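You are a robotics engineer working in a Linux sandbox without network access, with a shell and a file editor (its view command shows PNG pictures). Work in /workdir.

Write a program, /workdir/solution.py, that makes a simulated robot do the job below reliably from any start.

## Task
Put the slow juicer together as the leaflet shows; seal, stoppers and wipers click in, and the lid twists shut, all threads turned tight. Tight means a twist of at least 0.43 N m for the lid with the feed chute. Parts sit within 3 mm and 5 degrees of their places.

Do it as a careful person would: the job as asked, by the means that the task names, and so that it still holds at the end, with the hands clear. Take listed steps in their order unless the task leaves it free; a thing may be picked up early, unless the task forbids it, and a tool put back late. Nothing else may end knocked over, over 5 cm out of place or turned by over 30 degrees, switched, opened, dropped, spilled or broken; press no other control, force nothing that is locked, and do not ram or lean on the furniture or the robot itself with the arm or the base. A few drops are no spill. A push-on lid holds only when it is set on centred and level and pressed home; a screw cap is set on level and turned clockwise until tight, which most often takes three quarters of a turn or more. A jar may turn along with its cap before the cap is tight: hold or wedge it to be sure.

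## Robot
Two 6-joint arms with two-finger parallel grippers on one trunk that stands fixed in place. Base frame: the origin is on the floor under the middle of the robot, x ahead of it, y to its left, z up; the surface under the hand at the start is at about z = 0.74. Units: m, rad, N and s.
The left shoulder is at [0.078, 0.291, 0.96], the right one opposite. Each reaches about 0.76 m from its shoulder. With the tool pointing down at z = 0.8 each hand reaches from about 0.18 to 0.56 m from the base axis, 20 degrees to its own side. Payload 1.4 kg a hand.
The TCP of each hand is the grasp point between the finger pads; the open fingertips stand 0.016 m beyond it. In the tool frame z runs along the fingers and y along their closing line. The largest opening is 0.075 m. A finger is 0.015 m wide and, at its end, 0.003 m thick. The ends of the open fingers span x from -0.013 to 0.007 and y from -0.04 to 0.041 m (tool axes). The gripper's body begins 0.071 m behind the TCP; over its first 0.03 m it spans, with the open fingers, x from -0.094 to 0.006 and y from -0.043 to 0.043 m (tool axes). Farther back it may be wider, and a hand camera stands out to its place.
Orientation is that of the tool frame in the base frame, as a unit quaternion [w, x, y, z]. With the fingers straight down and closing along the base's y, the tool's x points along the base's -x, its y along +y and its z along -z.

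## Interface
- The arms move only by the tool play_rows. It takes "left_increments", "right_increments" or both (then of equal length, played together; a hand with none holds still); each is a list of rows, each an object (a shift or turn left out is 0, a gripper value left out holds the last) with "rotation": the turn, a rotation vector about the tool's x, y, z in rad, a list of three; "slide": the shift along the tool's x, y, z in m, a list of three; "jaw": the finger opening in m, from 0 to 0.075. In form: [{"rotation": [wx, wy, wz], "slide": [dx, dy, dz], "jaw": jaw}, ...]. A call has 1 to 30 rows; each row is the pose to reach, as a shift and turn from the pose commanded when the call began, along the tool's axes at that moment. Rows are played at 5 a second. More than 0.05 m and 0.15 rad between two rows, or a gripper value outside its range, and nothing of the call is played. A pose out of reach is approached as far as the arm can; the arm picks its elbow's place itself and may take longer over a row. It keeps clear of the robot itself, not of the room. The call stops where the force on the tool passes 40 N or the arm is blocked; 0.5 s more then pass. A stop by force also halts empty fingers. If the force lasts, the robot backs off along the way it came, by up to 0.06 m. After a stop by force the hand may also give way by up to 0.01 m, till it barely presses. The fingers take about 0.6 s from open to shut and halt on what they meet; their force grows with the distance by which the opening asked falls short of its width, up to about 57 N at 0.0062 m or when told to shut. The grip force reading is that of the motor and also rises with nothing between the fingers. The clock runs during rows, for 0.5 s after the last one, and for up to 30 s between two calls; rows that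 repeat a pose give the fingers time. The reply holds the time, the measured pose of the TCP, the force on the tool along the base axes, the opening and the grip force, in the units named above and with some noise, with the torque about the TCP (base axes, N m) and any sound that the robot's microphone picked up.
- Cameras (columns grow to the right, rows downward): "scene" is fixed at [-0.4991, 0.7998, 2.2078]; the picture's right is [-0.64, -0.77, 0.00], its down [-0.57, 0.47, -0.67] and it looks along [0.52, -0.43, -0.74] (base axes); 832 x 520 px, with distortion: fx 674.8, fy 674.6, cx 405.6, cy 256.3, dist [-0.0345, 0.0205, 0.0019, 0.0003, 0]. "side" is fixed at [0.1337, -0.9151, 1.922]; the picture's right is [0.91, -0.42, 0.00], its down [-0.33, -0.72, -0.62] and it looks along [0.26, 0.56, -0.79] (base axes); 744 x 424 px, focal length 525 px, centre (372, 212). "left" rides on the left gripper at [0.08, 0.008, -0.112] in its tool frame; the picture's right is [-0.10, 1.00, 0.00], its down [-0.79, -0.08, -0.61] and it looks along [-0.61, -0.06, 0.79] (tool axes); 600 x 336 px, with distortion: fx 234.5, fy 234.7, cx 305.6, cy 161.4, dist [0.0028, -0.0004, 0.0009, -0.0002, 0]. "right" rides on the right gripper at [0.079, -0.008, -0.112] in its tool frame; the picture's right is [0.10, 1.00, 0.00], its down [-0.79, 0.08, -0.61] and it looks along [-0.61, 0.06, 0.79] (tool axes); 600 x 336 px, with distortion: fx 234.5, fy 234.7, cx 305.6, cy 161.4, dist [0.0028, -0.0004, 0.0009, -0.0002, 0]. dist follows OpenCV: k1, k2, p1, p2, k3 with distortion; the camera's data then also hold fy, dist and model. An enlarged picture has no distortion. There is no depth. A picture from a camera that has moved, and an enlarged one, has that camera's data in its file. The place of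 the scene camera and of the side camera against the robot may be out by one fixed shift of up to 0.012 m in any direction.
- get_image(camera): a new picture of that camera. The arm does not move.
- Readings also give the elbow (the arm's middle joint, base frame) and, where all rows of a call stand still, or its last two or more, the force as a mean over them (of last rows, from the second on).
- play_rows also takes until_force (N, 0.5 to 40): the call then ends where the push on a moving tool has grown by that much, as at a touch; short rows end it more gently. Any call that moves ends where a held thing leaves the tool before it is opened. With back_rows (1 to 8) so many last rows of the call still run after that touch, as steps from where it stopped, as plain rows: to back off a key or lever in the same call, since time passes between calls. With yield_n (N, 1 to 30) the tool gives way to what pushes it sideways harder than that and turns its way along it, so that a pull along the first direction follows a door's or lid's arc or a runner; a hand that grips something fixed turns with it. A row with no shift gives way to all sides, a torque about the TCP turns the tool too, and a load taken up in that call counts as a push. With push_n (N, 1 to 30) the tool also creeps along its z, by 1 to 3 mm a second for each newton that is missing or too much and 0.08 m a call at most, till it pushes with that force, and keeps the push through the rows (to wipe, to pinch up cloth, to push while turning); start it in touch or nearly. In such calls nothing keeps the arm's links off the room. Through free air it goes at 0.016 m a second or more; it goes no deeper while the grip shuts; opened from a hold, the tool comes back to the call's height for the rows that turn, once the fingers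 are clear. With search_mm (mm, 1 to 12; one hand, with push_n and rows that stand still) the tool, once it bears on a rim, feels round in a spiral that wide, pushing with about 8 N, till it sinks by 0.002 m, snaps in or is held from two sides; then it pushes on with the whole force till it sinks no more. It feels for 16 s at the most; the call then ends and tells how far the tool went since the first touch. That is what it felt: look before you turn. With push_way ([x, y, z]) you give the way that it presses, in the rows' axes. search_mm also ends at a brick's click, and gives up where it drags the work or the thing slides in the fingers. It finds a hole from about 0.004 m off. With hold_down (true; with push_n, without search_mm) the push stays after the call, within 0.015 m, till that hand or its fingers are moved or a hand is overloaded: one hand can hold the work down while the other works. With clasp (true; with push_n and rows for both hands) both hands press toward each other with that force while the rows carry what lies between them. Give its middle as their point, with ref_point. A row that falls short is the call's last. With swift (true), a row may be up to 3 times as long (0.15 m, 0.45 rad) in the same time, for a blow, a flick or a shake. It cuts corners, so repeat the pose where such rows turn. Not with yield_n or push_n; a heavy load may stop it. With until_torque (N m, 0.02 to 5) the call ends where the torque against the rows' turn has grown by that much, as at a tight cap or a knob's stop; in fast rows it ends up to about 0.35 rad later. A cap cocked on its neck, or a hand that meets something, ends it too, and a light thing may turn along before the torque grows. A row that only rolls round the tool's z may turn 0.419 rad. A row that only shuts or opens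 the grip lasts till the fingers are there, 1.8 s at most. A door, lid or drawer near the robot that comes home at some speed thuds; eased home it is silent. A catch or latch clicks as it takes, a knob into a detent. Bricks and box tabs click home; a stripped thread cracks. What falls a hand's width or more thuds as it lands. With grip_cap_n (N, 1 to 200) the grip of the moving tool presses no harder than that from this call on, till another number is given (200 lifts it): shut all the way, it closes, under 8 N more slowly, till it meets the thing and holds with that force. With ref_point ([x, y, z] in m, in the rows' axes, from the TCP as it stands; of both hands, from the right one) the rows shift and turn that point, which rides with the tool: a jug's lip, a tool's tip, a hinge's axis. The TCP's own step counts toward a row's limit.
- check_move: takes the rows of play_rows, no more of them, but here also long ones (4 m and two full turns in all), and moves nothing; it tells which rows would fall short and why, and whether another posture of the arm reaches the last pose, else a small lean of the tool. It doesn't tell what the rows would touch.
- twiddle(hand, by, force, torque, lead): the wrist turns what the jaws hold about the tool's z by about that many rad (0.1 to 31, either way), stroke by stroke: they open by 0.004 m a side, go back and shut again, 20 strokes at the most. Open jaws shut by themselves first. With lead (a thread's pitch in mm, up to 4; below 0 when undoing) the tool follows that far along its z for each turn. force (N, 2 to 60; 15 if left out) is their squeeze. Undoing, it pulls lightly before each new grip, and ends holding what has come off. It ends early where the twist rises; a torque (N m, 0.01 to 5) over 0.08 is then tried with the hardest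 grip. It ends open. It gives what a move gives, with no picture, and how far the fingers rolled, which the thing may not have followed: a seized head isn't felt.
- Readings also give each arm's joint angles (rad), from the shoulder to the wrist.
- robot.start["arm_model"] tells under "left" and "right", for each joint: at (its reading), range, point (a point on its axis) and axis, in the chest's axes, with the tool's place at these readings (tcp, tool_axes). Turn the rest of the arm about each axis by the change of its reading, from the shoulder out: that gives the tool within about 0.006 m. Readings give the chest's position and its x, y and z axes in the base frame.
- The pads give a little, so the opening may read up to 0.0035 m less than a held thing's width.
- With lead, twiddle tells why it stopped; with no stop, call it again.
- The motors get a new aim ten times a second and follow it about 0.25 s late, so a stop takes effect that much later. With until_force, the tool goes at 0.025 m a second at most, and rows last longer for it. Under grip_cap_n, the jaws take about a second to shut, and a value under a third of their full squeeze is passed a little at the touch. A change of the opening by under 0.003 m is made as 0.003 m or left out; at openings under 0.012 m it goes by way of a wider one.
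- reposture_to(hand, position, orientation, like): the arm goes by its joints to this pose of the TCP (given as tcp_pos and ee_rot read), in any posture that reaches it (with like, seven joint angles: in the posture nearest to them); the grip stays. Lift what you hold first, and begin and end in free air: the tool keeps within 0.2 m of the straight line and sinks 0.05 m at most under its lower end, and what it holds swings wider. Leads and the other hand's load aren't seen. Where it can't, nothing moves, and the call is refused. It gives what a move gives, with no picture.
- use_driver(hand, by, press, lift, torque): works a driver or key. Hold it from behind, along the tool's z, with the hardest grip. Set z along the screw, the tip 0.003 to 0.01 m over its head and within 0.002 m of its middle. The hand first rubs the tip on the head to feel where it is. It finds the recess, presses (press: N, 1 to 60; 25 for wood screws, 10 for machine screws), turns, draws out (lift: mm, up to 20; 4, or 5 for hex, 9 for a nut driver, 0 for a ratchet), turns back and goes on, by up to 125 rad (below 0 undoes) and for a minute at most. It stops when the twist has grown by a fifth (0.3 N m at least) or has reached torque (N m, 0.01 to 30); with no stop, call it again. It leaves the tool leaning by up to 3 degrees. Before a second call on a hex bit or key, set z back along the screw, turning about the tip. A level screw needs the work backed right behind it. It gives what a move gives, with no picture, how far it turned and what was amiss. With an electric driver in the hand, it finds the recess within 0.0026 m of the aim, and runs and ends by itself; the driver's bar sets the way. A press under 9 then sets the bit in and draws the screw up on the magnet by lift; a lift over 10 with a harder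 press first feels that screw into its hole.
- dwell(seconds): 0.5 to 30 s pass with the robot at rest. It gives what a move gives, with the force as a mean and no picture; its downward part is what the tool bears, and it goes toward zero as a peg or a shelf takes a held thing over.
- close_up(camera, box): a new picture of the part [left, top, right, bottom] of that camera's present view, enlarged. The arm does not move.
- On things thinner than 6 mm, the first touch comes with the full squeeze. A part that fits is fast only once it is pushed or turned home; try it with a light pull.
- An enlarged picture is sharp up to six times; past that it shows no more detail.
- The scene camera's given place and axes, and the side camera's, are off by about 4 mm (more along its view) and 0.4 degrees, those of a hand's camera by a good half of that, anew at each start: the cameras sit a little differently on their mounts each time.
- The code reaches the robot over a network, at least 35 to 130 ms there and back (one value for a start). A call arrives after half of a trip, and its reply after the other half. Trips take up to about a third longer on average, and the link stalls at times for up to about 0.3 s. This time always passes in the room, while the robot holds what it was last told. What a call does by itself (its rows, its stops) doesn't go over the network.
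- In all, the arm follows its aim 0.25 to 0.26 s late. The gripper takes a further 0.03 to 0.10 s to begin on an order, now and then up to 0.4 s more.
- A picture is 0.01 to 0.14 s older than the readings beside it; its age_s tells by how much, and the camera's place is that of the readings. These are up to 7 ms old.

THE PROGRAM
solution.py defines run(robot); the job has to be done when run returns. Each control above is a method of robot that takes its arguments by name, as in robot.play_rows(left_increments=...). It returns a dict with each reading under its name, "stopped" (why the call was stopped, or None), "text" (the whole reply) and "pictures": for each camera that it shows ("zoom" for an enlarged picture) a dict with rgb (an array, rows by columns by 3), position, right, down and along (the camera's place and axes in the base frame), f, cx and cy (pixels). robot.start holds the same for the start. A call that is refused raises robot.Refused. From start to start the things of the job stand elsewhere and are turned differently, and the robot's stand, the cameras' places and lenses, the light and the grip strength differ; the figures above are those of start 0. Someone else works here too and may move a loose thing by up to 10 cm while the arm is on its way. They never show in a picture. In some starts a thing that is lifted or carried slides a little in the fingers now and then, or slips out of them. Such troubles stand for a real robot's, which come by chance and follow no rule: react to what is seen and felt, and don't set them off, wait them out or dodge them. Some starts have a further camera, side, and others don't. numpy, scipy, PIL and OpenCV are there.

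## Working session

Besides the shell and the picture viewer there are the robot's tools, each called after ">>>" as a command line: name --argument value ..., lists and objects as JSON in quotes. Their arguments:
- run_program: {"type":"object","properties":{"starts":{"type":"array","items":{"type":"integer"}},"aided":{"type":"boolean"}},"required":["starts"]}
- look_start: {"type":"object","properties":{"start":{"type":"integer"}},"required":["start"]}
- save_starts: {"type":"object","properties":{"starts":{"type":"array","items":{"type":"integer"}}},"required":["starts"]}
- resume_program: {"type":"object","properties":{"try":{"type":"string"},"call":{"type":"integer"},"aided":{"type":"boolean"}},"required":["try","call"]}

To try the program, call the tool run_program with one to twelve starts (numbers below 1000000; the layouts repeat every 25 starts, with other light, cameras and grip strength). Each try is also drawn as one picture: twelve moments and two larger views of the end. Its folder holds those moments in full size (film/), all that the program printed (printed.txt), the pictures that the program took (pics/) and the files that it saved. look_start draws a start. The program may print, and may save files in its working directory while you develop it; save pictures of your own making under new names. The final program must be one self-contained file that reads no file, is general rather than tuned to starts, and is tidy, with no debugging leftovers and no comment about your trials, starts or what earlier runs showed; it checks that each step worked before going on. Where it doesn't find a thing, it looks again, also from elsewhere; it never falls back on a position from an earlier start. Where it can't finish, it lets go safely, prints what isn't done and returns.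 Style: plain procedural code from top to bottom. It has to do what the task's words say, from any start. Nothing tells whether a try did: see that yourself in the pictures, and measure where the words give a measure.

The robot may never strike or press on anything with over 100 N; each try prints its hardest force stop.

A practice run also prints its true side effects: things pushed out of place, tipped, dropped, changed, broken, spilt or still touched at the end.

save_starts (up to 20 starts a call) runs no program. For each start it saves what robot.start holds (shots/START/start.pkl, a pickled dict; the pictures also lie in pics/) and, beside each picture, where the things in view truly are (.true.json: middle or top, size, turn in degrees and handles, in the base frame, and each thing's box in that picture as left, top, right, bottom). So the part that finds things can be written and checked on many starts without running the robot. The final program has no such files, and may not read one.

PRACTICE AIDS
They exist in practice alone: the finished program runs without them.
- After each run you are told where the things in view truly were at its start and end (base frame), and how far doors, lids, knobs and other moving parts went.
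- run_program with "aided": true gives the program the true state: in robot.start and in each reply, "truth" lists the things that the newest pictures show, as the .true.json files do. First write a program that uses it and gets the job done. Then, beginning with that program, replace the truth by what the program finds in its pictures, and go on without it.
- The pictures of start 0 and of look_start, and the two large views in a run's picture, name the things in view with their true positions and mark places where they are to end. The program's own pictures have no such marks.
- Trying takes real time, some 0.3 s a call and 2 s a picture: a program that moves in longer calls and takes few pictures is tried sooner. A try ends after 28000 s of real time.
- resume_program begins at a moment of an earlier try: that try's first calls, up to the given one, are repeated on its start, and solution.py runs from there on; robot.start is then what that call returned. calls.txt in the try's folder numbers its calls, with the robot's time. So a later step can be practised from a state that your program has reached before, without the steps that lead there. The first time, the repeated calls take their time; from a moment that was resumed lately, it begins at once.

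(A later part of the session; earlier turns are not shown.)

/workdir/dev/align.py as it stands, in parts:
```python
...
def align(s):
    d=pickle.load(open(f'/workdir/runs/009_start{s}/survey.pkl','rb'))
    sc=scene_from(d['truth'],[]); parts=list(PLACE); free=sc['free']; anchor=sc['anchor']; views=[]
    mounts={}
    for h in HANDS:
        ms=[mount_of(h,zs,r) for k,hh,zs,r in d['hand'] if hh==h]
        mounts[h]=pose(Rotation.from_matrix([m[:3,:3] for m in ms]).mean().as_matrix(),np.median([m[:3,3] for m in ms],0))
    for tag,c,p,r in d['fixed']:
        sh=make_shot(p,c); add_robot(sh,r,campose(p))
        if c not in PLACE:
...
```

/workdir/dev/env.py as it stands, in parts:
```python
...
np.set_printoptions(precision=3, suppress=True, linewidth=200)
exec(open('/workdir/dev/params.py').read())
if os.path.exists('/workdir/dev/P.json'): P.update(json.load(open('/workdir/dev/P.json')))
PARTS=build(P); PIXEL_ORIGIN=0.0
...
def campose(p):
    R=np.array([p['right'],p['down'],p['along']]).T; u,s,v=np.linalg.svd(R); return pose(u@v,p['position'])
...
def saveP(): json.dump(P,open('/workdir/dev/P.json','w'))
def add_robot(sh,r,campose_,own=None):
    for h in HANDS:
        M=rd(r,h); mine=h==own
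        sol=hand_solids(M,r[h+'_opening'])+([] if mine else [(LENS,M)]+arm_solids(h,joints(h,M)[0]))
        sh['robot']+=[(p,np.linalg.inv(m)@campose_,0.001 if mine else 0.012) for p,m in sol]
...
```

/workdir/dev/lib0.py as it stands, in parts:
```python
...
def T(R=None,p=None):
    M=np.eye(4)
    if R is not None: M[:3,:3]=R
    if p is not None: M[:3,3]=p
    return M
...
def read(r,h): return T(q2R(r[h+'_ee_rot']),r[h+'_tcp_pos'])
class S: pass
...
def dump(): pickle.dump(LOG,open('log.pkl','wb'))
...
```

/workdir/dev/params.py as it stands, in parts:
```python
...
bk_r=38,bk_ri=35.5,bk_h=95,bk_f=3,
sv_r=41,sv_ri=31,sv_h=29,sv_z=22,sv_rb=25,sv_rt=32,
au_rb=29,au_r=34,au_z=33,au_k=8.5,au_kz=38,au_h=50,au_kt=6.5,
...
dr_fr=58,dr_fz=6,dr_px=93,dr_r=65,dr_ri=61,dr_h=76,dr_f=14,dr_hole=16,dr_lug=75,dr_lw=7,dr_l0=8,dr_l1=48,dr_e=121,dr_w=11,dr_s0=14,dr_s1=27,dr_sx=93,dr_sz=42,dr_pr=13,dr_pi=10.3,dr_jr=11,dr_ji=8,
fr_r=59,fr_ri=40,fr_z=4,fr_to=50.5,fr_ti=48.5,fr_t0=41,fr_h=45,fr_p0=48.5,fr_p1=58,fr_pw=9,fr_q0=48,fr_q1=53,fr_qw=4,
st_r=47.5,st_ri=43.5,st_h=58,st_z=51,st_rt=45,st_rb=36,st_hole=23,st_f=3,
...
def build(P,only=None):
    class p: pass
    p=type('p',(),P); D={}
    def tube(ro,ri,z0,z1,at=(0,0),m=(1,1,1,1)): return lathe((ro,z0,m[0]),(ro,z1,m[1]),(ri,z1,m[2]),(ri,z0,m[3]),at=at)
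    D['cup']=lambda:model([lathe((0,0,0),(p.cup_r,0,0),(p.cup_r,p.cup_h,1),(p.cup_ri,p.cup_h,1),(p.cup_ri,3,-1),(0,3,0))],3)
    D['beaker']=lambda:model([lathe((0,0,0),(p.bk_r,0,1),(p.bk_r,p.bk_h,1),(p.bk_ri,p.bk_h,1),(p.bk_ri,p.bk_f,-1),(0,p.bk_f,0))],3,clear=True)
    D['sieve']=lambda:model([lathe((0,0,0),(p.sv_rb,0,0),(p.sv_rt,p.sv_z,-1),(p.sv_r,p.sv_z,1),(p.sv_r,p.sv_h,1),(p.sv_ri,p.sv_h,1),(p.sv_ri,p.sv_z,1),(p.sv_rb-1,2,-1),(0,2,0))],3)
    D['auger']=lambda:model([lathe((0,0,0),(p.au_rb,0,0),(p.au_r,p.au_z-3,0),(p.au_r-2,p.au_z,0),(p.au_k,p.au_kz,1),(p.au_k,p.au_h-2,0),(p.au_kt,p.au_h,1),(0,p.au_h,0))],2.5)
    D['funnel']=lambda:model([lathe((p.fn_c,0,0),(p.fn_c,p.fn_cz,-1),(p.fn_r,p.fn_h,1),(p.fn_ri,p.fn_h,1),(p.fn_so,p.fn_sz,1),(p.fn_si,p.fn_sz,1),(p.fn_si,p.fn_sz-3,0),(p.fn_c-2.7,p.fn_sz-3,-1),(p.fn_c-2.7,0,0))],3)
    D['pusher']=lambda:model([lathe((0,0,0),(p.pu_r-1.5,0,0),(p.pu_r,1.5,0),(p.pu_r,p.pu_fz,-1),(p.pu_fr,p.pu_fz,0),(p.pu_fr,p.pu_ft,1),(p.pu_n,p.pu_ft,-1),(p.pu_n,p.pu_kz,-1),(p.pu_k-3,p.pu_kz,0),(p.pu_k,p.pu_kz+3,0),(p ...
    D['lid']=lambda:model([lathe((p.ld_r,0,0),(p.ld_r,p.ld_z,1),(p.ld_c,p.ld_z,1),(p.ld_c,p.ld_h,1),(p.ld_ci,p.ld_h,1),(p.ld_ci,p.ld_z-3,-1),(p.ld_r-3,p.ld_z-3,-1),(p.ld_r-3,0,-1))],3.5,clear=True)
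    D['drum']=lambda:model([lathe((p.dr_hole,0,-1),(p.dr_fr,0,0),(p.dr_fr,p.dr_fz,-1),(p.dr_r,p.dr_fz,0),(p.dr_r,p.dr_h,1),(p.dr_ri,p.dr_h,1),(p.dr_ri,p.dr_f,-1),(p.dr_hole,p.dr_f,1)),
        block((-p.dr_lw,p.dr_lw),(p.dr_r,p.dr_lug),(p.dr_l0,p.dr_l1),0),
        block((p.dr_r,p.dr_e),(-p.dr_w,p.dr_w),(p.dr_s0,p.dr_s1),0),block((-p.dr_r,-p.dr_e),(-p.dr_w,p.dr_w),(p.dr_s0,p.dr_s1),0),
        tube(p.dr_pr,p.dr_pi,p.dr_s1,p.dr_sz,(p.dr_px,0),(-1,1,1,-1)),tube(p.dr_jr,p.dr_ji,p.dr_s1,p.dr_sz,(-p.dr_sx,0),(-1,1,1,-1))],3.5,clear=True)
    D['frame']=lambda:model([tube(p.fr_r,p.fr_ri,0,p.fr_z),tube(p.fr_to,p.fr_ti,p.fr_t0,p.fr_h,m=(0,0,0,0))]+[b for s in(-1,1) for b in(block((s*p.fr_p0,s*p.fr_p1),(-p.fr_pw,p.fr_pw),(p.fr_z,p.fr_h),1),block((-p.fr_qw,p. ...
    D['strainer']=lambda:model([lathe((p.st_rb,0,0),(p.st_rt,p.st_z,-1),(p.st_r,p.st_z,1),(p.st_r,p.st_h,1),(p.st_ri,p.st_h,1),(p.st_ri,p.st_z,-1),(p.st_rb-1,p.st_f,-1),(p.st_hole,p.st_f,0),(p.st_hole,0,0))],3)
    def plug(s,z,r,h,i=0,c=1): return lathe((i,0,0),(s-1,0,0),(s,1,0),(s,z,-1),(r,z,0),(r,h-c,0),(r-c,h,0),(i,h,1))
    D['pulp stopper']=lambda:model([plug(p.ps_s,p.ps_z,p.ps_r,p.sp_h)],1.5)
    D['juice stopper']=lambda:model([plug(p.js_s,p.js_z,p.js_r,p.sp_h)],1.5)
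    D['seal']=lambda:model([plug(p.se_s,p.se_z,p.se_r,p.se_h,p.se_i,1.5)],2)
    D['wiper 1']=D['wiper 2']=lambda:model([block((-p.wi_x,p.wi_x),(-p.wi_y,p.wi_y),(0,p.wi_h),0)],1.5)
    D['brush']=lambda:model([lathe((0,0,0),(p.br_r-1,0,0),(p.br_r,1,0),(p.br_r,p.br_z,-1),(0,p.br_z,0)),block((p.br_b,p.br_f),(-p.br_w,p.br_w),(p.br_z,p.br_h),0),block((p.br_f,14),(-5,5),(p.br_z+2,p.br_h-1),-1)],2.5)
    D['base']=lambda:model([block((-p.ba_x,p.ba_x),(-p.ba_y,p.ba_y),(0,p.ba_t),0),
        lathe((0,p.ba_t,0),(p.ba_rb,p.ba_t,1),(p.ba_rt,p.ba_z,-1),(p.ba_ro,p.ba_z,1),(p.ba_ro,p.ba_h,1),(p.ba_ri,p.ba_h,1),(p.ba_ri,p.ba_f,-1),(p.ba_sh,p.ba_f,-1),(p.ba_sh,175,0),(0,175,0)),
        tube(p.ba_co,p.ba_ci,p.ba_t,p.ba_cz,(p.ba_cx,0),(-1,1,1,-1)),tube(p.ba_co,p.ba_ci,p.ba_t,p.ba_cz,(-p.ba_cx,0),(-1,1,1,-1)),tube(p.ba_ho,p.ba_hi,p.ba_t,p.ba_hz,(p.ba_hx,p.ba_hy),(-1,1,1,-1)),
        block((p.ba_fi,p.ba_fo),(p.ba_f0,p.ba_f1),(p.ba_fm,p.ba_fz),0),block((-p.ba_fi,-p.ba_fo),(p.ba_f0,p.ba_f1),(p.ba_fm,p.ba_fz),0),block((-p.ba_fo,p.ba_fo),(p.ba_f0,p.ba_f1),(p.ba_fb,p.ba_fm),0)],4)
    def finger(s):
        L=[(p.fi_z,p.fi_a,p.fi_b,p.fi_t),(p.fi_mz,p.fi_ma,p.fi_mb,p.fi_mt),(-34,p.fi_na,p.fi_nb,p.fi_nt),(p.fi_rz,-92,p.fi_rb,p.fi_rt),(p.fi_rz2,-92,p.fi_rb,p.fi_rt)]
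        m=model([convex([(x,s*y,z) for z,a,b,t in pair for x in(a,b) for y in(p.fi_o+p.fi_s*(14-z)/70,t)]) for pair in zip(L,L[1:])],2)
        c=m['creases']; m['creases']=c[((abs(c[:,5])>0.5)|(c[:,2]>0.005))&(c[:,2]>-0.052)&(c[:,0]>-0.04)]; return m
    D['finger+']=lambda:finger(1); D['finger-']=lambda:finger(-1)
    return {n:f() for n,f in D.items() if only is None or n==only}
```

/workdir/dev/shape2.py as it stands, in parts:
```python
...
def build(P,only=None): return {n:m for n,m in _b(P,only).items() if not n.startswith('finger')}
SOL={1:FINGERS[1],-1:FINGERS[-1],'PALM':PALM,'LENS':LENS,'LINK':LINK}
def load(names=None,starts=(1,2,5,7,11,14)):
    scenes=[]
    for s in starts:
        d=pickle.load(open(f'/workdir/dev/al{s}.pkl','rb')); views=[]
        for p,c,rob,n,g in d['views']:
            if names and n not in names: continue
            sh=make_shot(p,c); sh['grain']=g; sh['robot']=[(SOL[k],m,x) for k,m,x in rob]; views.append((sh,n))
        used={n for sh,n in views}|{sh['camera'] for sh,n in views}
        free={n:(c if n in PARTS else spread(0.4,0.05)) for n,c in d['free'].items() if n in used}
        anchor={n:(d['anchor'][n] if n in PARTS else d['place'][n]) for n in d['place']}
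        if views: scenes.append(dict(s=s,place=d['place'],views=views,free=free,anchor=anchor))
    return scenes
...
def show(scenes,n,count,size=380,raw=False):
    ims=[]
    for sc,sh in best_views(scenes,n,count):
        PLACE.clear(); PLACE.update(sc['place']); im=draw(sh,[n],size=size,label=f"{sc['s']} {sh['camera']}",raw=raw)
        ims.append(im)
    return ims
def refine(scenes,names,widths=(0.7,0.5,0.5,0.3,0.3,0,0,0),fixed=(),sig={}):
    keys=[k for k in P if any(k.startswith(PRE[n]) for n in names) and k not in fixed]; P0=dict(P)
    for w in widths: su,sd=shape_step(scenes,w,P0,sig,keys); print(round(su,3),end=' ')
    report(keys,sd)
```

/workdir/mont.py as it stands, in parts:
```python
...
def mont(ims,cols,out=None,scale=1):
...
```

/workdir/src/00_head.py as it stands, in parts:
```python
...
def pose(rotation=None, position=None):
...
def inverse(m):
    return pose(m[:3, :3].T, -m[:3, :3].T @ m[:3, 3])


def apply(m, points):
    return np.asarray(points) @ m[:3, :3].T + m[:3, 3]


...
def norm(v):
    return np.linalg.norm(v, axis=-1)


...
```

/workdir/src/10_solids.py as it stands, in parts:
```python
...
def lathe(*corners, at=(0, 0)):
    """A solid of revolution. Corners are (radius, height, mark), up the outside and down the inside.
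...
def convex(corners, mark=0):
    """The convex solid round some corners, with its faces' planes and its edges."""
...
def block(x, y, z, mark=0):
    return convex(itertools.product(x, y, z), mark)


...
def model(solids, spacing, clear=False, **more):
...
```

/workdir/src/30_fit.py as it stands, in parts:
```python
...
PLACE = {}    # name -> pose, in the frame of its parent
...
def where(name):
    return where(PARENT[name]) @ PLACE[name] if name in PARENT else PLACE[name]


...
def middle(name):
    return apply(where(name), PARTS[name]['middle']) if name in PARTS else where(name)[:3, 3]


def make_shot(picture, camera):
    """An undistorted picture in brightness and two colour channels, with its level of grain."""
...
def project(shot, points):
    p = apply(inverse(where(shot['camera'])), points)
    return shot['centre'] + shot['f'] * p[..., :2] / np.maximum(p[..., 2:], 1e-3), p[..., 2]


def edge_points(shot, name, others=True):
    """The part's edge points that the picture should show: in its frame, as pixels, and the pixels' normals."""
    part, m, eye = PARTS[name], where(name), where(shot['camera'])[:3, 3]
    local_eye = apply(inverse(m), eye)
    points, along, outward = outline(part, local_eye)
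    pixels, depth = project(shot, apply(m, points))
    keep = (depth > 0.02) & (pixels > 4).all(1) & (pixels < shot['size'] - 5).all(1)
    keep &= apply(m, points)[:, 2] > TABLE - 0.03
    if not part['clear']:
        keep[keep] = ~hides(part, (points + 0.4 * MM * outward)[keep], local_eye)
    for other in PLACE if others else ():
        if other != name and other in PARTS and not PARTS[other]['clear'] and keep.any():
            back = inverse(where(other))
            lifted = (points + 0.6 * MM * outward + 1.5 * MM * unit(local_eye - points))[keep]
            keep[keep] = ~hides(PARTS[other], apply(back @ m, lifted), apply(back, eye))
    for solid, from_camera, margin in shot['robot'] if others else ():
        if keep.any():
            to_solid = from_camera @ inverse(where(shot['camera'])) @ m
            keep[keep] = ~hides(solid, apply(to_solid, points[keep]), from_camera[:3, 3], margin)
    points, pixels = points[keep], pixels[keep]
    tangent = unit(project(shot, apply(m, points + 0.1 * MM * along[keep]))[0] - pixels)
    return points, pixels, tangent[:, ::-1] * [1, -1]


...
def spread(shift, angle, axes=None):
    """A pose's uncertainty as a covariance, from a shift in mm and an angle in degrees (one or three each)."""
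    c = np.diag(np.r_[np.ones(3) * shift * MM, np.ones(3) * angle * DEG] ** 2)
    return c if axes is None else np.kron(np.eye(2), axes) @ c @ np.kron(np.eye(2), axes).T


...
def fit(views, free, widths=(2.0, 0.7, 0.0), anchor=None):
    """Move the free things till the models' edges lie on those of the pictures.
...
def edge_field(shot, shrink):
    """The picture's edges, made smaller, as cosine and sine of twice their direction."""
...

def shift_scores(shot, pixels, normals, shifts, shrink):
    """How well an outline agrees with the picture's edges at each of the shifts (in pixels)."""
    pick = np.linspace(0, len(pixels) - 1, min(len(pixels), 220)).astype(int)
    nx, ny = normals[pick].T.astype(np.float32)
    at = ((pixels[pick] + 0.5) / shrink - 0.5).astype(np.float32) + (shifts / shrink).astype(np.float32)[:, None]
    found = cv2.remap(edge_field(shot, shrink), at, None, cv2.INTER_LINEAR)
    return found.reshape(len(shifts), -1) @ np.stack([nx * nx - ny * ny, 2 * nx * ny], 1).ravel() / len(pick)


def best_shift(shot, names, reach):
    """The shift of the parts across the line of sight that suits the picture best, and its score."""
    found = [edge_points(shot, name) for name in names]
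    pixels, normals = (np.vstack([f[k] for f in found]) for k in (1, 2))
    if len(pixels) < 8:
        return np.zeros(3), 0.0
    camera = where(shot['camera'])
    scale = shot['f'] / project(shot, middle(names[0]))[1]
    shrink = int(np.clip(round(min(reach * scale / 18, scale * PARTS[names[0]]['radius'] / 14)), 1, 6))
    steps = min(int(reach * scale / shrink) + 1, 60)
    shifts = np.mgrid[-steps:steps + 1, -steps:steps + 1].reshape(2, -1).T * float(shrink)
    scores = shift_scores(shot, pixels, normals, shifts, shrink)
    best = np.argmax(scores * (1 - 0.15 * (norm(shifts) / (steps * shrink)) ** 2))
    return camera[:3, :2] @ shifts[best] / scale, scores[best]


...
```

View /workdir/v/a.png

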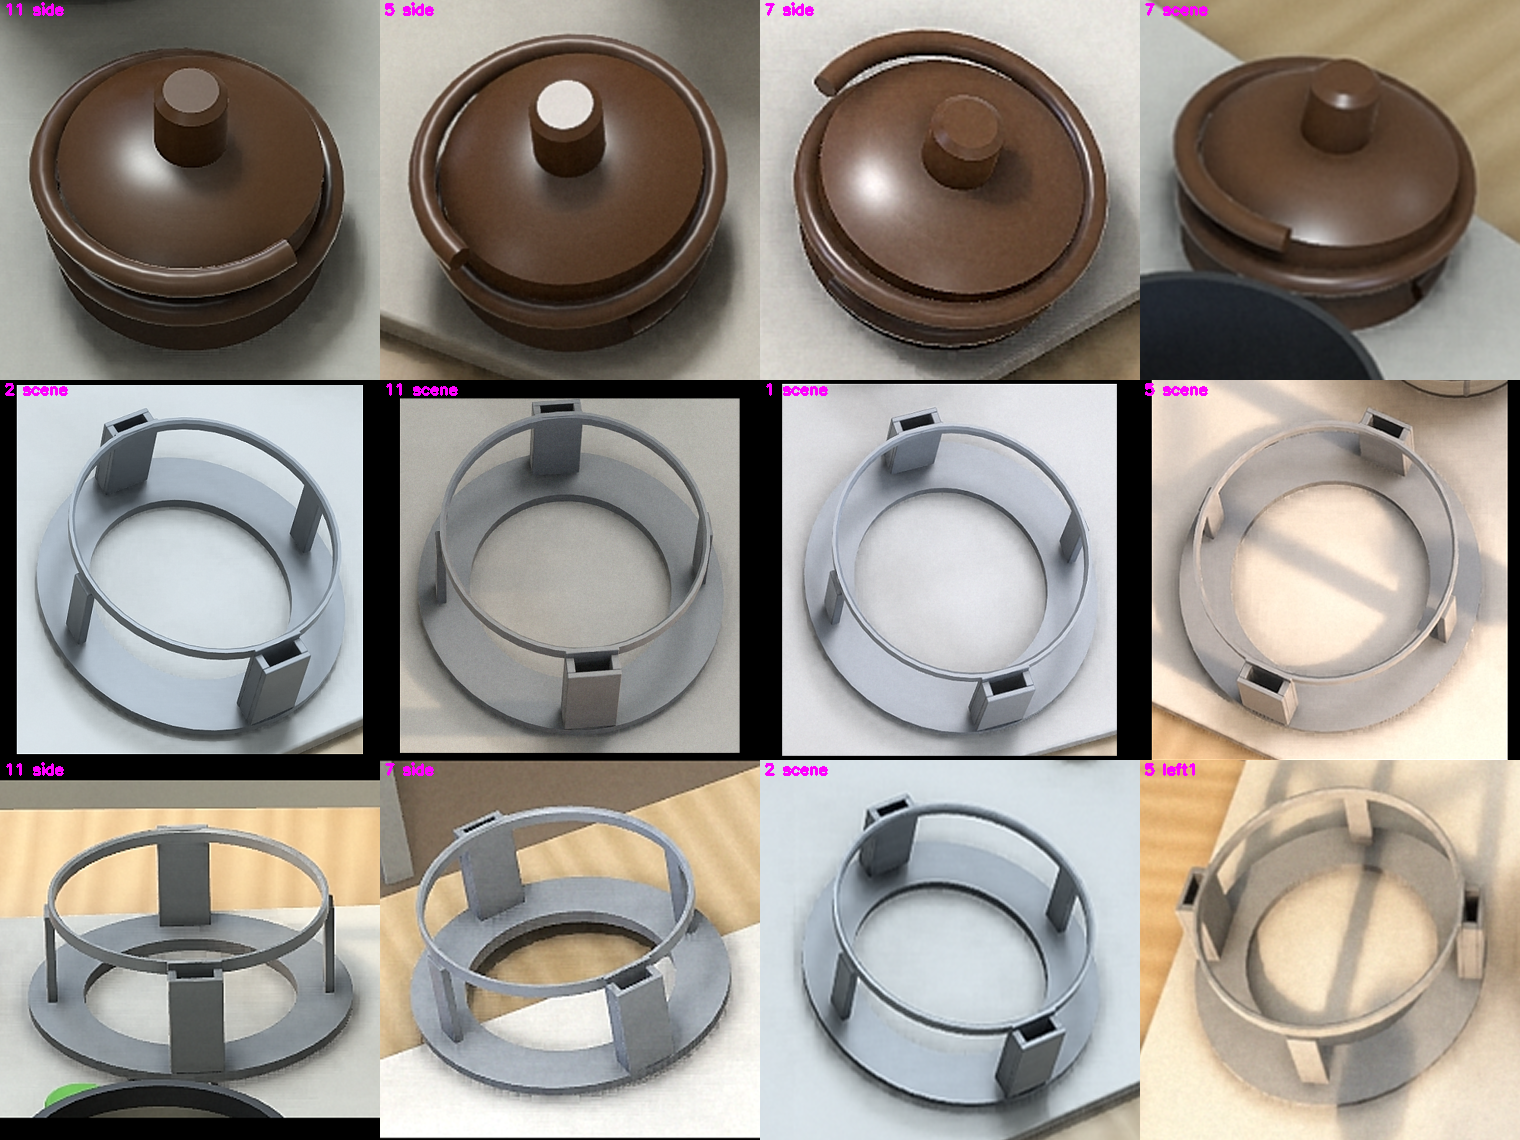

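```bash
cd /workdir; cat > /tmp/a.py <<'E'
exec(open('/workdir/dev/shape2.py').read())
N=['drum','strainer','sieve','funnel','pusher','base']
sc=load(N)
mont(show(sc,'drum',3,510,raw=True)+show(sc,'base',3,510,raw=True),3,'v/a.png')
mont(sum([show(sc,n,3,255,raw=True) for n in N[1:5]],[]),6,'v/b.png')
a,b=cv2.imread('v/a.png'),cv2.imread('v/b.png'); cv2.imwrite('v/a.png',np.vstack([a,b]))
E
python3 /tmp/a.py
```

```text
(no output)
```

View /workdir/v/a.png

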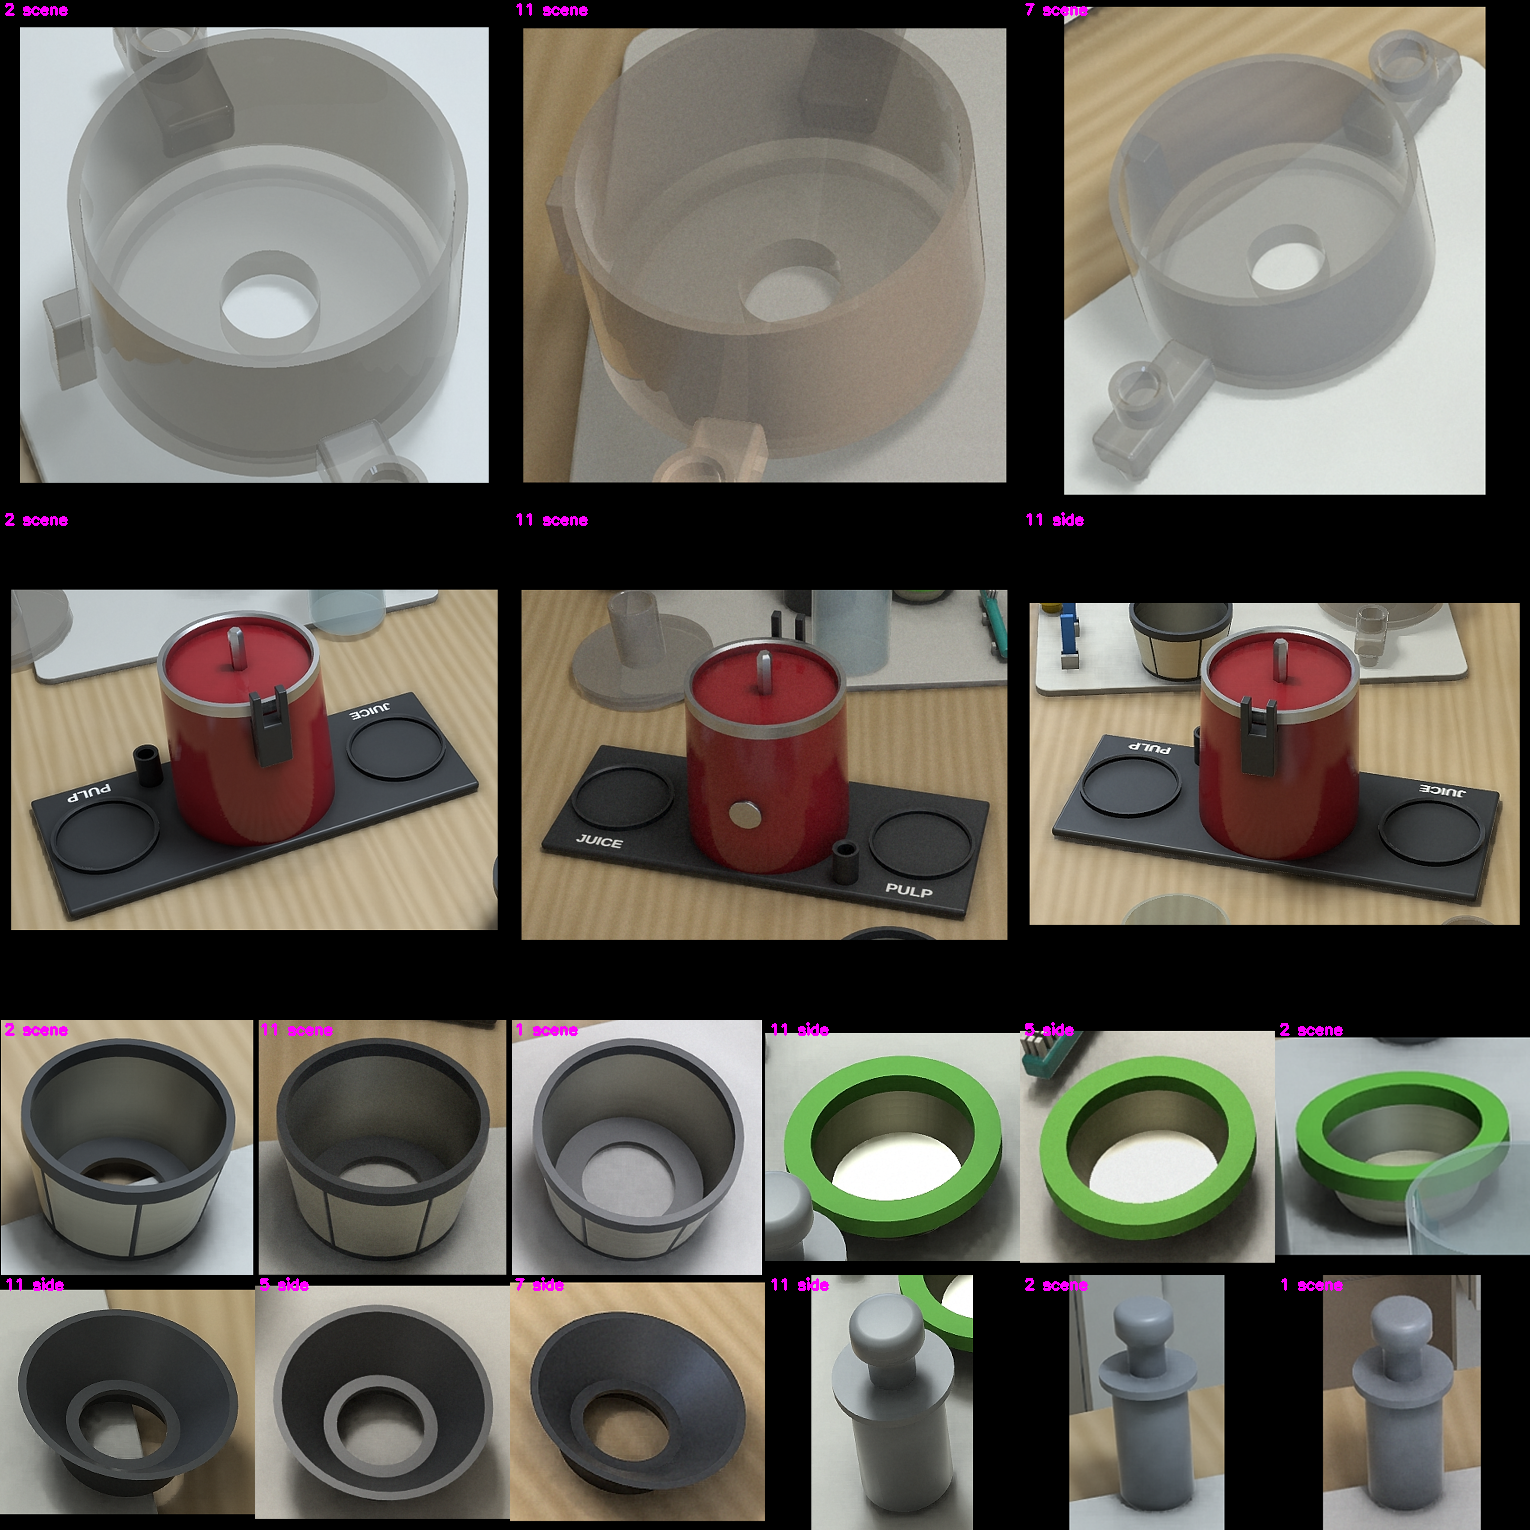

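```bash
cd /workdir; python3 - <<'E'
import json
s=open('dev/params.py').read()
a=s.index("    D['auger']"); b=s.index("    D['funnel']")
s=s[:a]+"    D['auger']=lambda:model([lathe((0,0,0),(p.au_rb,0,0),(p.au_r,p.au_z,1),(18,p.au_kz-1.5,-1),(p.au_k,p.au_kz,1),(p.au_k,p.au_h-2,0),(p.au_kt,p.au_h,1),(0,p.au_h,0))],2)\n"+s[b:]
s=s.replace("(p.fr_z,p.fr_h),1),","(p.fr_z,p.fr_h),1),block((s*p.fr_s0,s*p.fr_s1),(-p.fr_sw,p.fr_sw),(p.fr_h,p.fr_h+0.1)),")
s=s.replace("tube(p.fr_to,p.fr_ti,p.fr_t0,p.fr_h,","tube(p.fr_to,p.fr_ti,p.fr_t0,p.fr_t1,")
s=s.replace("fr_qw=4,","fr_qw=4,fr_s0=50.4,fr_s1=56.4,fr_sw=7,fr_t1=44,dr_wj=9.5,dr_ej=120,ba_bz=65,ba_br=12,ba_by=69,")
s=s.replace("block((-p.dr_r,-p.dr_e),(-p.dr_w,p.dr_w),(p.dr_s0,p.dr_s1),0)","block((-p.dr_r,-p.dr_ej),(-p.dr_wj,p.dr_wj),(p.dr_s0,p.dr_s1),0)")
s=s.replace("(p.dr_hole,0,-1),(p.dr_fr,0,0)","(p.dr_hole,0,1),(p.dr_fr,0,0)").replace("(p.dr_ri,p.dr_f,-1),(p.dr_hole","(p.dr_ri,p.dr_f,1),(p.dr_hole")
s=s.replace("(p.ba_fb,p.ba_fm),0)],4)","(p.ba_fb,p.ba_fm),0),\n        convex((p.ba_br*np.cos(a),y,p.ba_bz+p.ba_br*np.sin(a)) for a in np.arange(12)*np.pi/6 for y in(-p.ba_by,-64))],4)")
s=s.replace("(p.sv_rb-1,2,-1),(0,2,0)","(p.sv_rf,p.sv_f,1),(0,p.sv_f,0)").replace("sv_rt=32,","sv_rt=32,sv_rf=25,sv_f=2,st_rf=35,")
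s=s.replace("(p.st_rb-1,p.st_f,-1)","(p.st_rf,p.st_f,1)").replace("(p.st_ri,p.st_z,-1)","(p.st_ri,p.st_z,1)")
open('dev/params.py','w').write(s)
P=json.load(open('dev/P.json'))
P.update(au_r=30.5,au_z=30,au_kz=36,au_kt=6.3,au_h=50,au_rb=29,fr_to=50.4,fr_ti=48.4,fr_t0=40,fr_h=44,fr_q0=49,ba_ho=10.3,ba_hi=7,dr_w=11.5,cup_h=105,bk_h=95,st_h=58,st_z=51,st_rt=45.5,sp_h=26,se_h=25,wi_h=54,br_h=125,dr_h=76,ld_r=69,ld_z=12,ld_c=22.5,ld_ci=19.5,ld_h=68)
json.dump(P,open('dev/P.json','w'))
E
cat >> src/30_fit.py <<'E'


CELL = 0.072
GRID = np.c_[(np.mgrid[:24, :24].reshape(2, -1).T - 11.5) * CELL / 24, np.zeros(576)]


def sweep(shot, name, m):
    """How well the part's outline agrees with the picture when it is moved from m over a patch of the table."""
    PLACE[name] = m
    camera = where(shot['camera'])
    pixel, depth = project(shot, middle(name))
    scale = shot['f'] / max(depth, 0.05)
    if depth < 0.1 or (np.abs(pixel - shot['size'] / 2) > shot['size'] / 2 + 0.02 * scale).any():
        return np.zeros(len(GRID))
    points, _, normals = edge_points(shot, name, others=False, framed=False)
    pick = np.linspace(0, len(points) - 1, 70).astype(int)
    p = apply(inverse(camera) @ m, points[pick]).astype(np.float32) + (GRID @ camera[:3, :3]).astype(np.float32)[:, None]
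    shrink = int(np.clip(round(2.5 * MM * scale), 1, 6))
    at = p[..., :2] / p[..., 2:] * (shot['f'] / shrink) + ((shot['centre'] + 0.5) / shrink - 0.5).astype(np.float32)
    return agreement(shot, at, normals[pick], shrink)
E
python3 - <<'E'
s=open('/workdir/src/30_fit.py').read()
s=s.replace("def edge_points(shot, name, others=True):","def edge_points(shot, name, others=True, framed=True):")
s=s.replace("""    keep = (depth > 0.02) & (pixels > 4).all(1) & (pixels < shot['size'] - 5).all(1)
    keep &= apply(m, points)[:, 2] > TABLE - 0.03
""","""    keep = depth > 0.02
    if framed:
        keep &= (pixels > 4).all(1) & (pixels < shot['size'] - 5).all(1)
""")
s=s.replace('''def shift_scores(''','''def agreement(shot, at, normals, shrink):
    nx, ny = normals.T.astype(np.float32)
    found = cv2.remap(edge_field(shot, shrink), at.astype(np.float32), None, cv2.INTER_LINEAR)
    return found.reshape(len(at), -1) @ np.stack([nx * nx - ny * ny, 2 * nx * ny], 1).ravel() / len(nx)


def shift_scores(''')
a=s.index("    nx, ny = normals[pick].T"); b=s.index("\n\ndef best_shift")
s=s[:a]+'''    at = ((pixels[pick] + 0.5) / shrink - 0.5).astype(np.float32) + (shifts / shrink).astype(np.float32)[:, None]
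    return agreement(shot, at, normals[pick], shrink)
'''+s[b:]
open('/workdir/src/30_fit.py','w').write(s)
E
cat > /tmp/a.py <<'E'
exec(open('/workdir/dev/shape2.py').read())
ims=[]
for s in(1,2,5,7,11,14):
    d=pickle.load(open(f'runs/009_start{s}/survey.pkl','rb')); al=pickle.load(open(f'dev/al{s}.pkl','rb'))
    PLACE.clear(); PLACE.update(al['place']); shots=[]
    for tag,c,p,r in d['fixed']:
        if tag=='out': sh=make_shot(p,c); add_robot(sh,r,campose(p)); shots.append(sh)
    cells=[np.array([x,y,0.744]) for x in np.arange(0.2,0.85,CELL) for y in np.arange(-0.66,0.66,CELL)]
    t=time.time(); S=np.array([sum(sweep(sh,'lid',pose(None,c)) for sh in shots) for c in cells]); i,j=np.unravel_index(S.argmax(),S.shape); pos=cells[i]+GRID[j]
    allp=(np.array(cells)[:,None]+GRID); far=norm(allp-pos)>0.03
    print(s,pos,S.max().round(2),S[far].max().round(2),round(time.time()-t,2)); PLACE['lid']=pose(None,pos)
    for k,h,zs,r in d['hand']:
        c=f'{h}{k}'
        if c in PLACE and not(s==1 and c=='right1'):
            for z in zs: sh=make_shot(z,c); add_robot(sh,r,PLACE[c],h); shots.append(sh)
    shots=[sh for sh in shots if len(edge_points(sh,'lid')[0])>80]
    al['free']['lid']=spread([6,6,4],[1,1,1]); al['anchor']['lid']=PLACE['lid']
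    fit([(sh,'lid') for sh in shots],{'lid':al['free']['lid']},(2,1,0.5)); print(PLACE['lid'][:3,3],PLACE['lid'][:3,2])
    al['place']['lid']=PLACE['lid']; al['views']=[v for v in al['views'] if v[3]!='lid']
    for sh in shots:
        px=edge_points(sh,'lid')[1]; a=np.maximum(px.min(0)-25,0).astype(int); b=(px.max(0)+25).astype(int)
        al['views'].append((dict(rgb=sh['rgb'][a[1]:b[1],a[0]:b[0]].copy(),f=sh['f'],cx=sh['centre'][0]-a[0],cy=sh['centre'][1]-a[1]),sh['camera'],[([k for k,v in SOL.items() if v is p][0],m,g) for p,m,g in sh['robot']],'lid',sh['grain']))
    pickle.dump(al,open(f'dev/al{s}.pkl','wb'))
sc=load(['lid']); mont(show(sc,'lid',8,raw=True)+show(sc,'lid',4),4,'v/a.png')
E
python3 /tmp/a.py
```

```text
1 [ 0.568 -0.239  0.744] 0.48 0.36 0.74
[ 0.568 -0.237  0.744] [-0.055 -0.042  0.998]
2 [ 0.669 -0.41   0.744] 0.53 0.46 0.68
[ 0.668 -0.404  0.745] [ 0.054 -0.015  0.998]
5 [ 0.729 -0.209  0.744] 0.75 0.6 0.71
[ 0.728 -0.206  0.747] [0.041 0.063 0.997]
7 [ 0.634 -0.188  0.744] 0.65 0.41 0.78
[ 0.632 -0.189  0.748] [0.052 0.045 0.998]
11 [ 0.681 -0.32   0.744] 0.54 0.37 0.74
[ 0.678 -0.317  0.748] [0.058 0.057 0.997]
14 [ 0.769 -0.206  0.744] 0.65 0.47 0.76
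[ 0.766 -0.207  0.745] [0.039 0.037 0.999]
```

View /workdir/v/a.png

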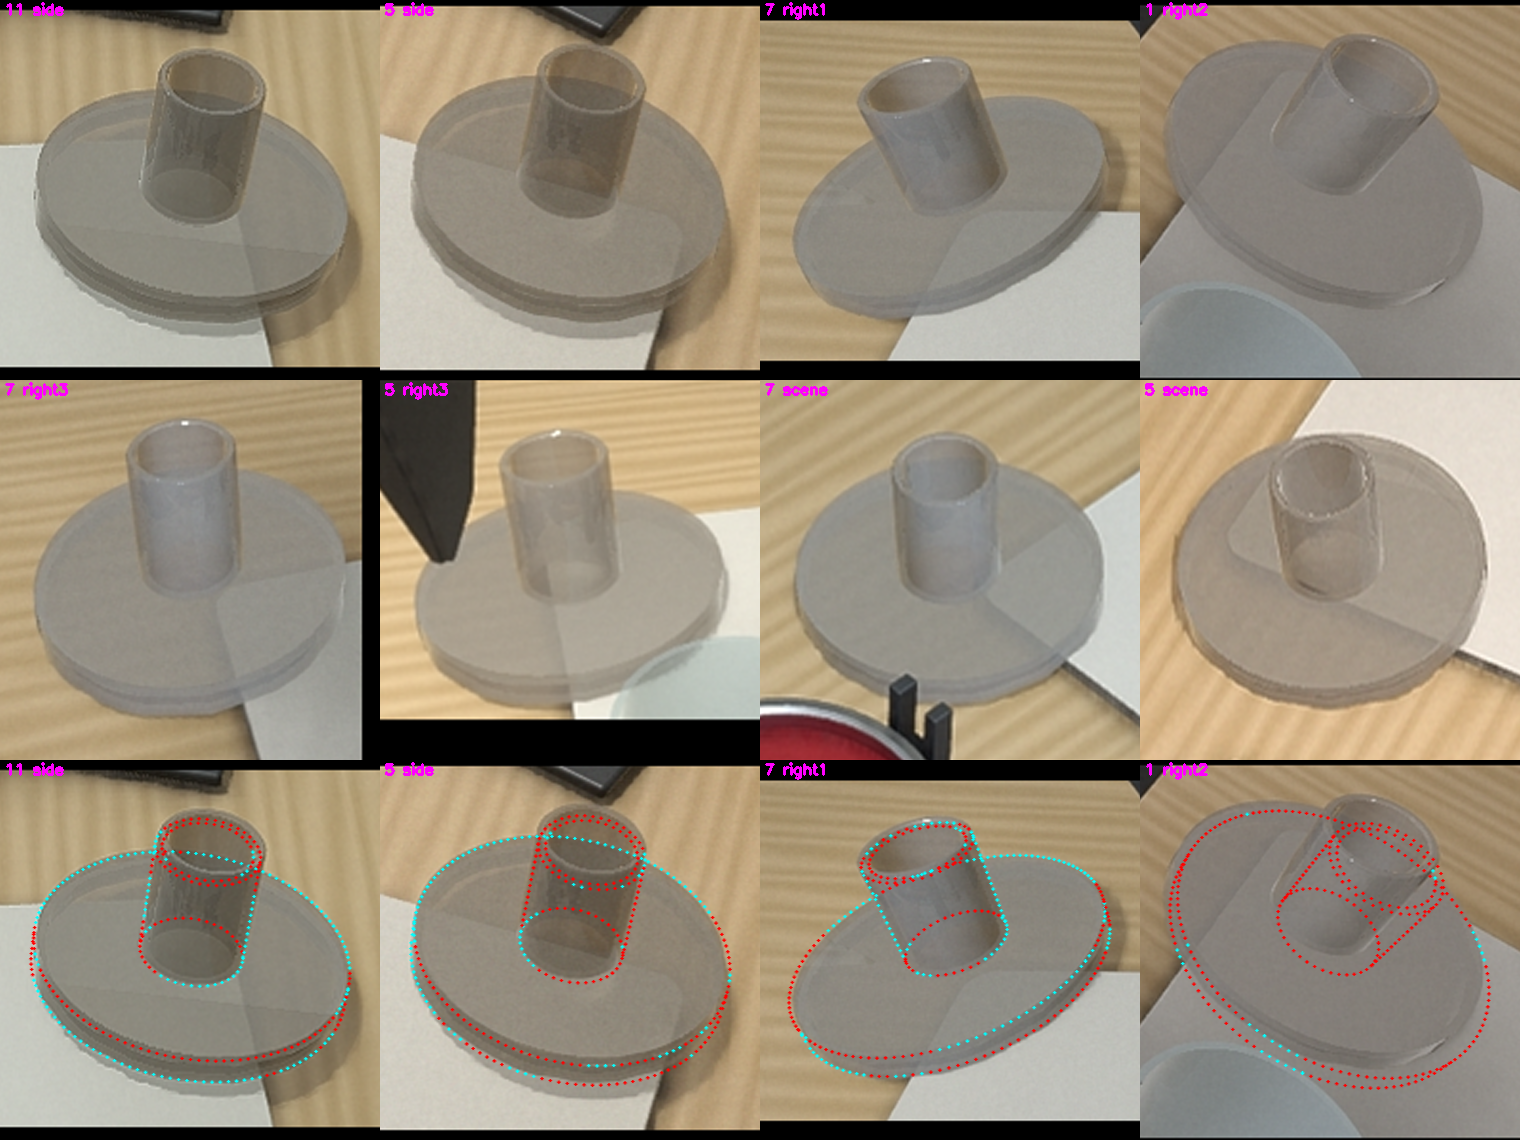

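```bash
cd /workdir; cat > /tmp/a.py <<'E'
exec(open('/workdir/dev/shape2.py').read())
P.update(ld_h=73,ld_z=13,ld_r=68.5); PARTS.update(build(P))
sc=load(['lid'])
for s in sc: s['free']['lid']=spread([6,6,1.5],[3,3,1]); s['anchor']['lid']=pose(None,[*s['anchor']['lid'][:2,3],0.745])
refine(sc,['lid'],(2,1.5,1,1,0.7,0.5,0.5,0.3,0.3,0,0,0)); saveP()
for s in sc: m=s['place']['lid']; print(s['s'],m[:3,3],np.degrees(np.arccos(m[2,2])).round(1))
ims=show(sc,'lid',4)
N=['drum','frame','auger','base']; sc=load(N); refine(sc,N); saveP()
mont(ims+sum([show(sc,n,4) for n in N],[]),4,'v/a.png')
E
time python3 /tmp/a.py
```

```text
0.543 0.522 0.48 0.484 0.471 0.473 0.475 0.476 0.477 0.479 0.48 0.481 
ld_r=68.06 ld_z=15.49 ld_c=22.37 ld_ci=22.31 ld_h=75.05 
1 [ 0.568 -0.231  0.742] 6.8
2 [ 0.668 -0.404  0.745] 4.8
5 [ 0.727 -0.205  0.745] 5.4
7 [ 0.632 -0.189  0.744] 3.9
11 [ 0.678 -0.317  0.746] 5.5
14 [ 0.766 -0.207  0.743] 4.3
0.545 0.542 0.555 0.552 0.558 0.56 0.562 0.563 
au_rb=30.17 au_r=29.83 au_z=26.98 au_k=7.78 au_kz=33.51 au_h=49.89 au_kt=5.96 
dr_fr=60.31 dr_fz=10.44 dr_px=94.86 dr_r=64.02 dr_ri=60.01 dr_h=76.12 dr_f=15.09 dr_hole=16.89 dr_lug=75.92 dr_lw=6.00 dr_l0=12.37 dr_l1=49.68 dr_e=119.02 dr_w=12.96 dr_s0=14.97 dr_s1=31.26 dr_sx=94.15 dr_sz=45.08 dr_pr=11.21 dr_pi=10.90 dr_jr=9.89 dr_ji=8.68 
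fr_r=58.95 fr_ri=38.86 fr_z=4.96 fr_to=50.39 fr_ti=48.33 fr_t0=39.78 fr_h=42.13 fr_p0=48.58 fr_p1=58.02 fr_pw=9.46 fr_q0=48.57 fr_q1=51.86 fr_qw=4.84 fr_s0=50.54 fr_s1=55.82 fr_sw=6.22 fr_t1=44.66 
dr_wj=10.47 dr_ej=119.40 
ba_bz=66.41? ba_br=12.02 ba_by=67.19 ba_x=174.44 ba_y=69.69 ba_t=9.63 ba_rb=66.52 ba_rt=61.89 ba_z=141.03 ba_ro=61.98 ba_ri=57.58 ba_h=151.15 ba_f=141.00? ba_sh=5.42 ba_cx=128.10 ba_co=44.23 ba_ci=40.56 ba_cz=12.91 ba_hx=75.94 ba_hy=-52.03 ba_ho=10.50 ba_hi=6.52 ba_hz=40.15 ba_f0=66.32 ba_f1=75.80 ba_fi=6.83 ba_fo=12.64 ba_fz=166.73 ba_fb=102.05 ba_fm=141.23 
real	1m10.672s
user	1m45.197s
sys	0m0.217s
```

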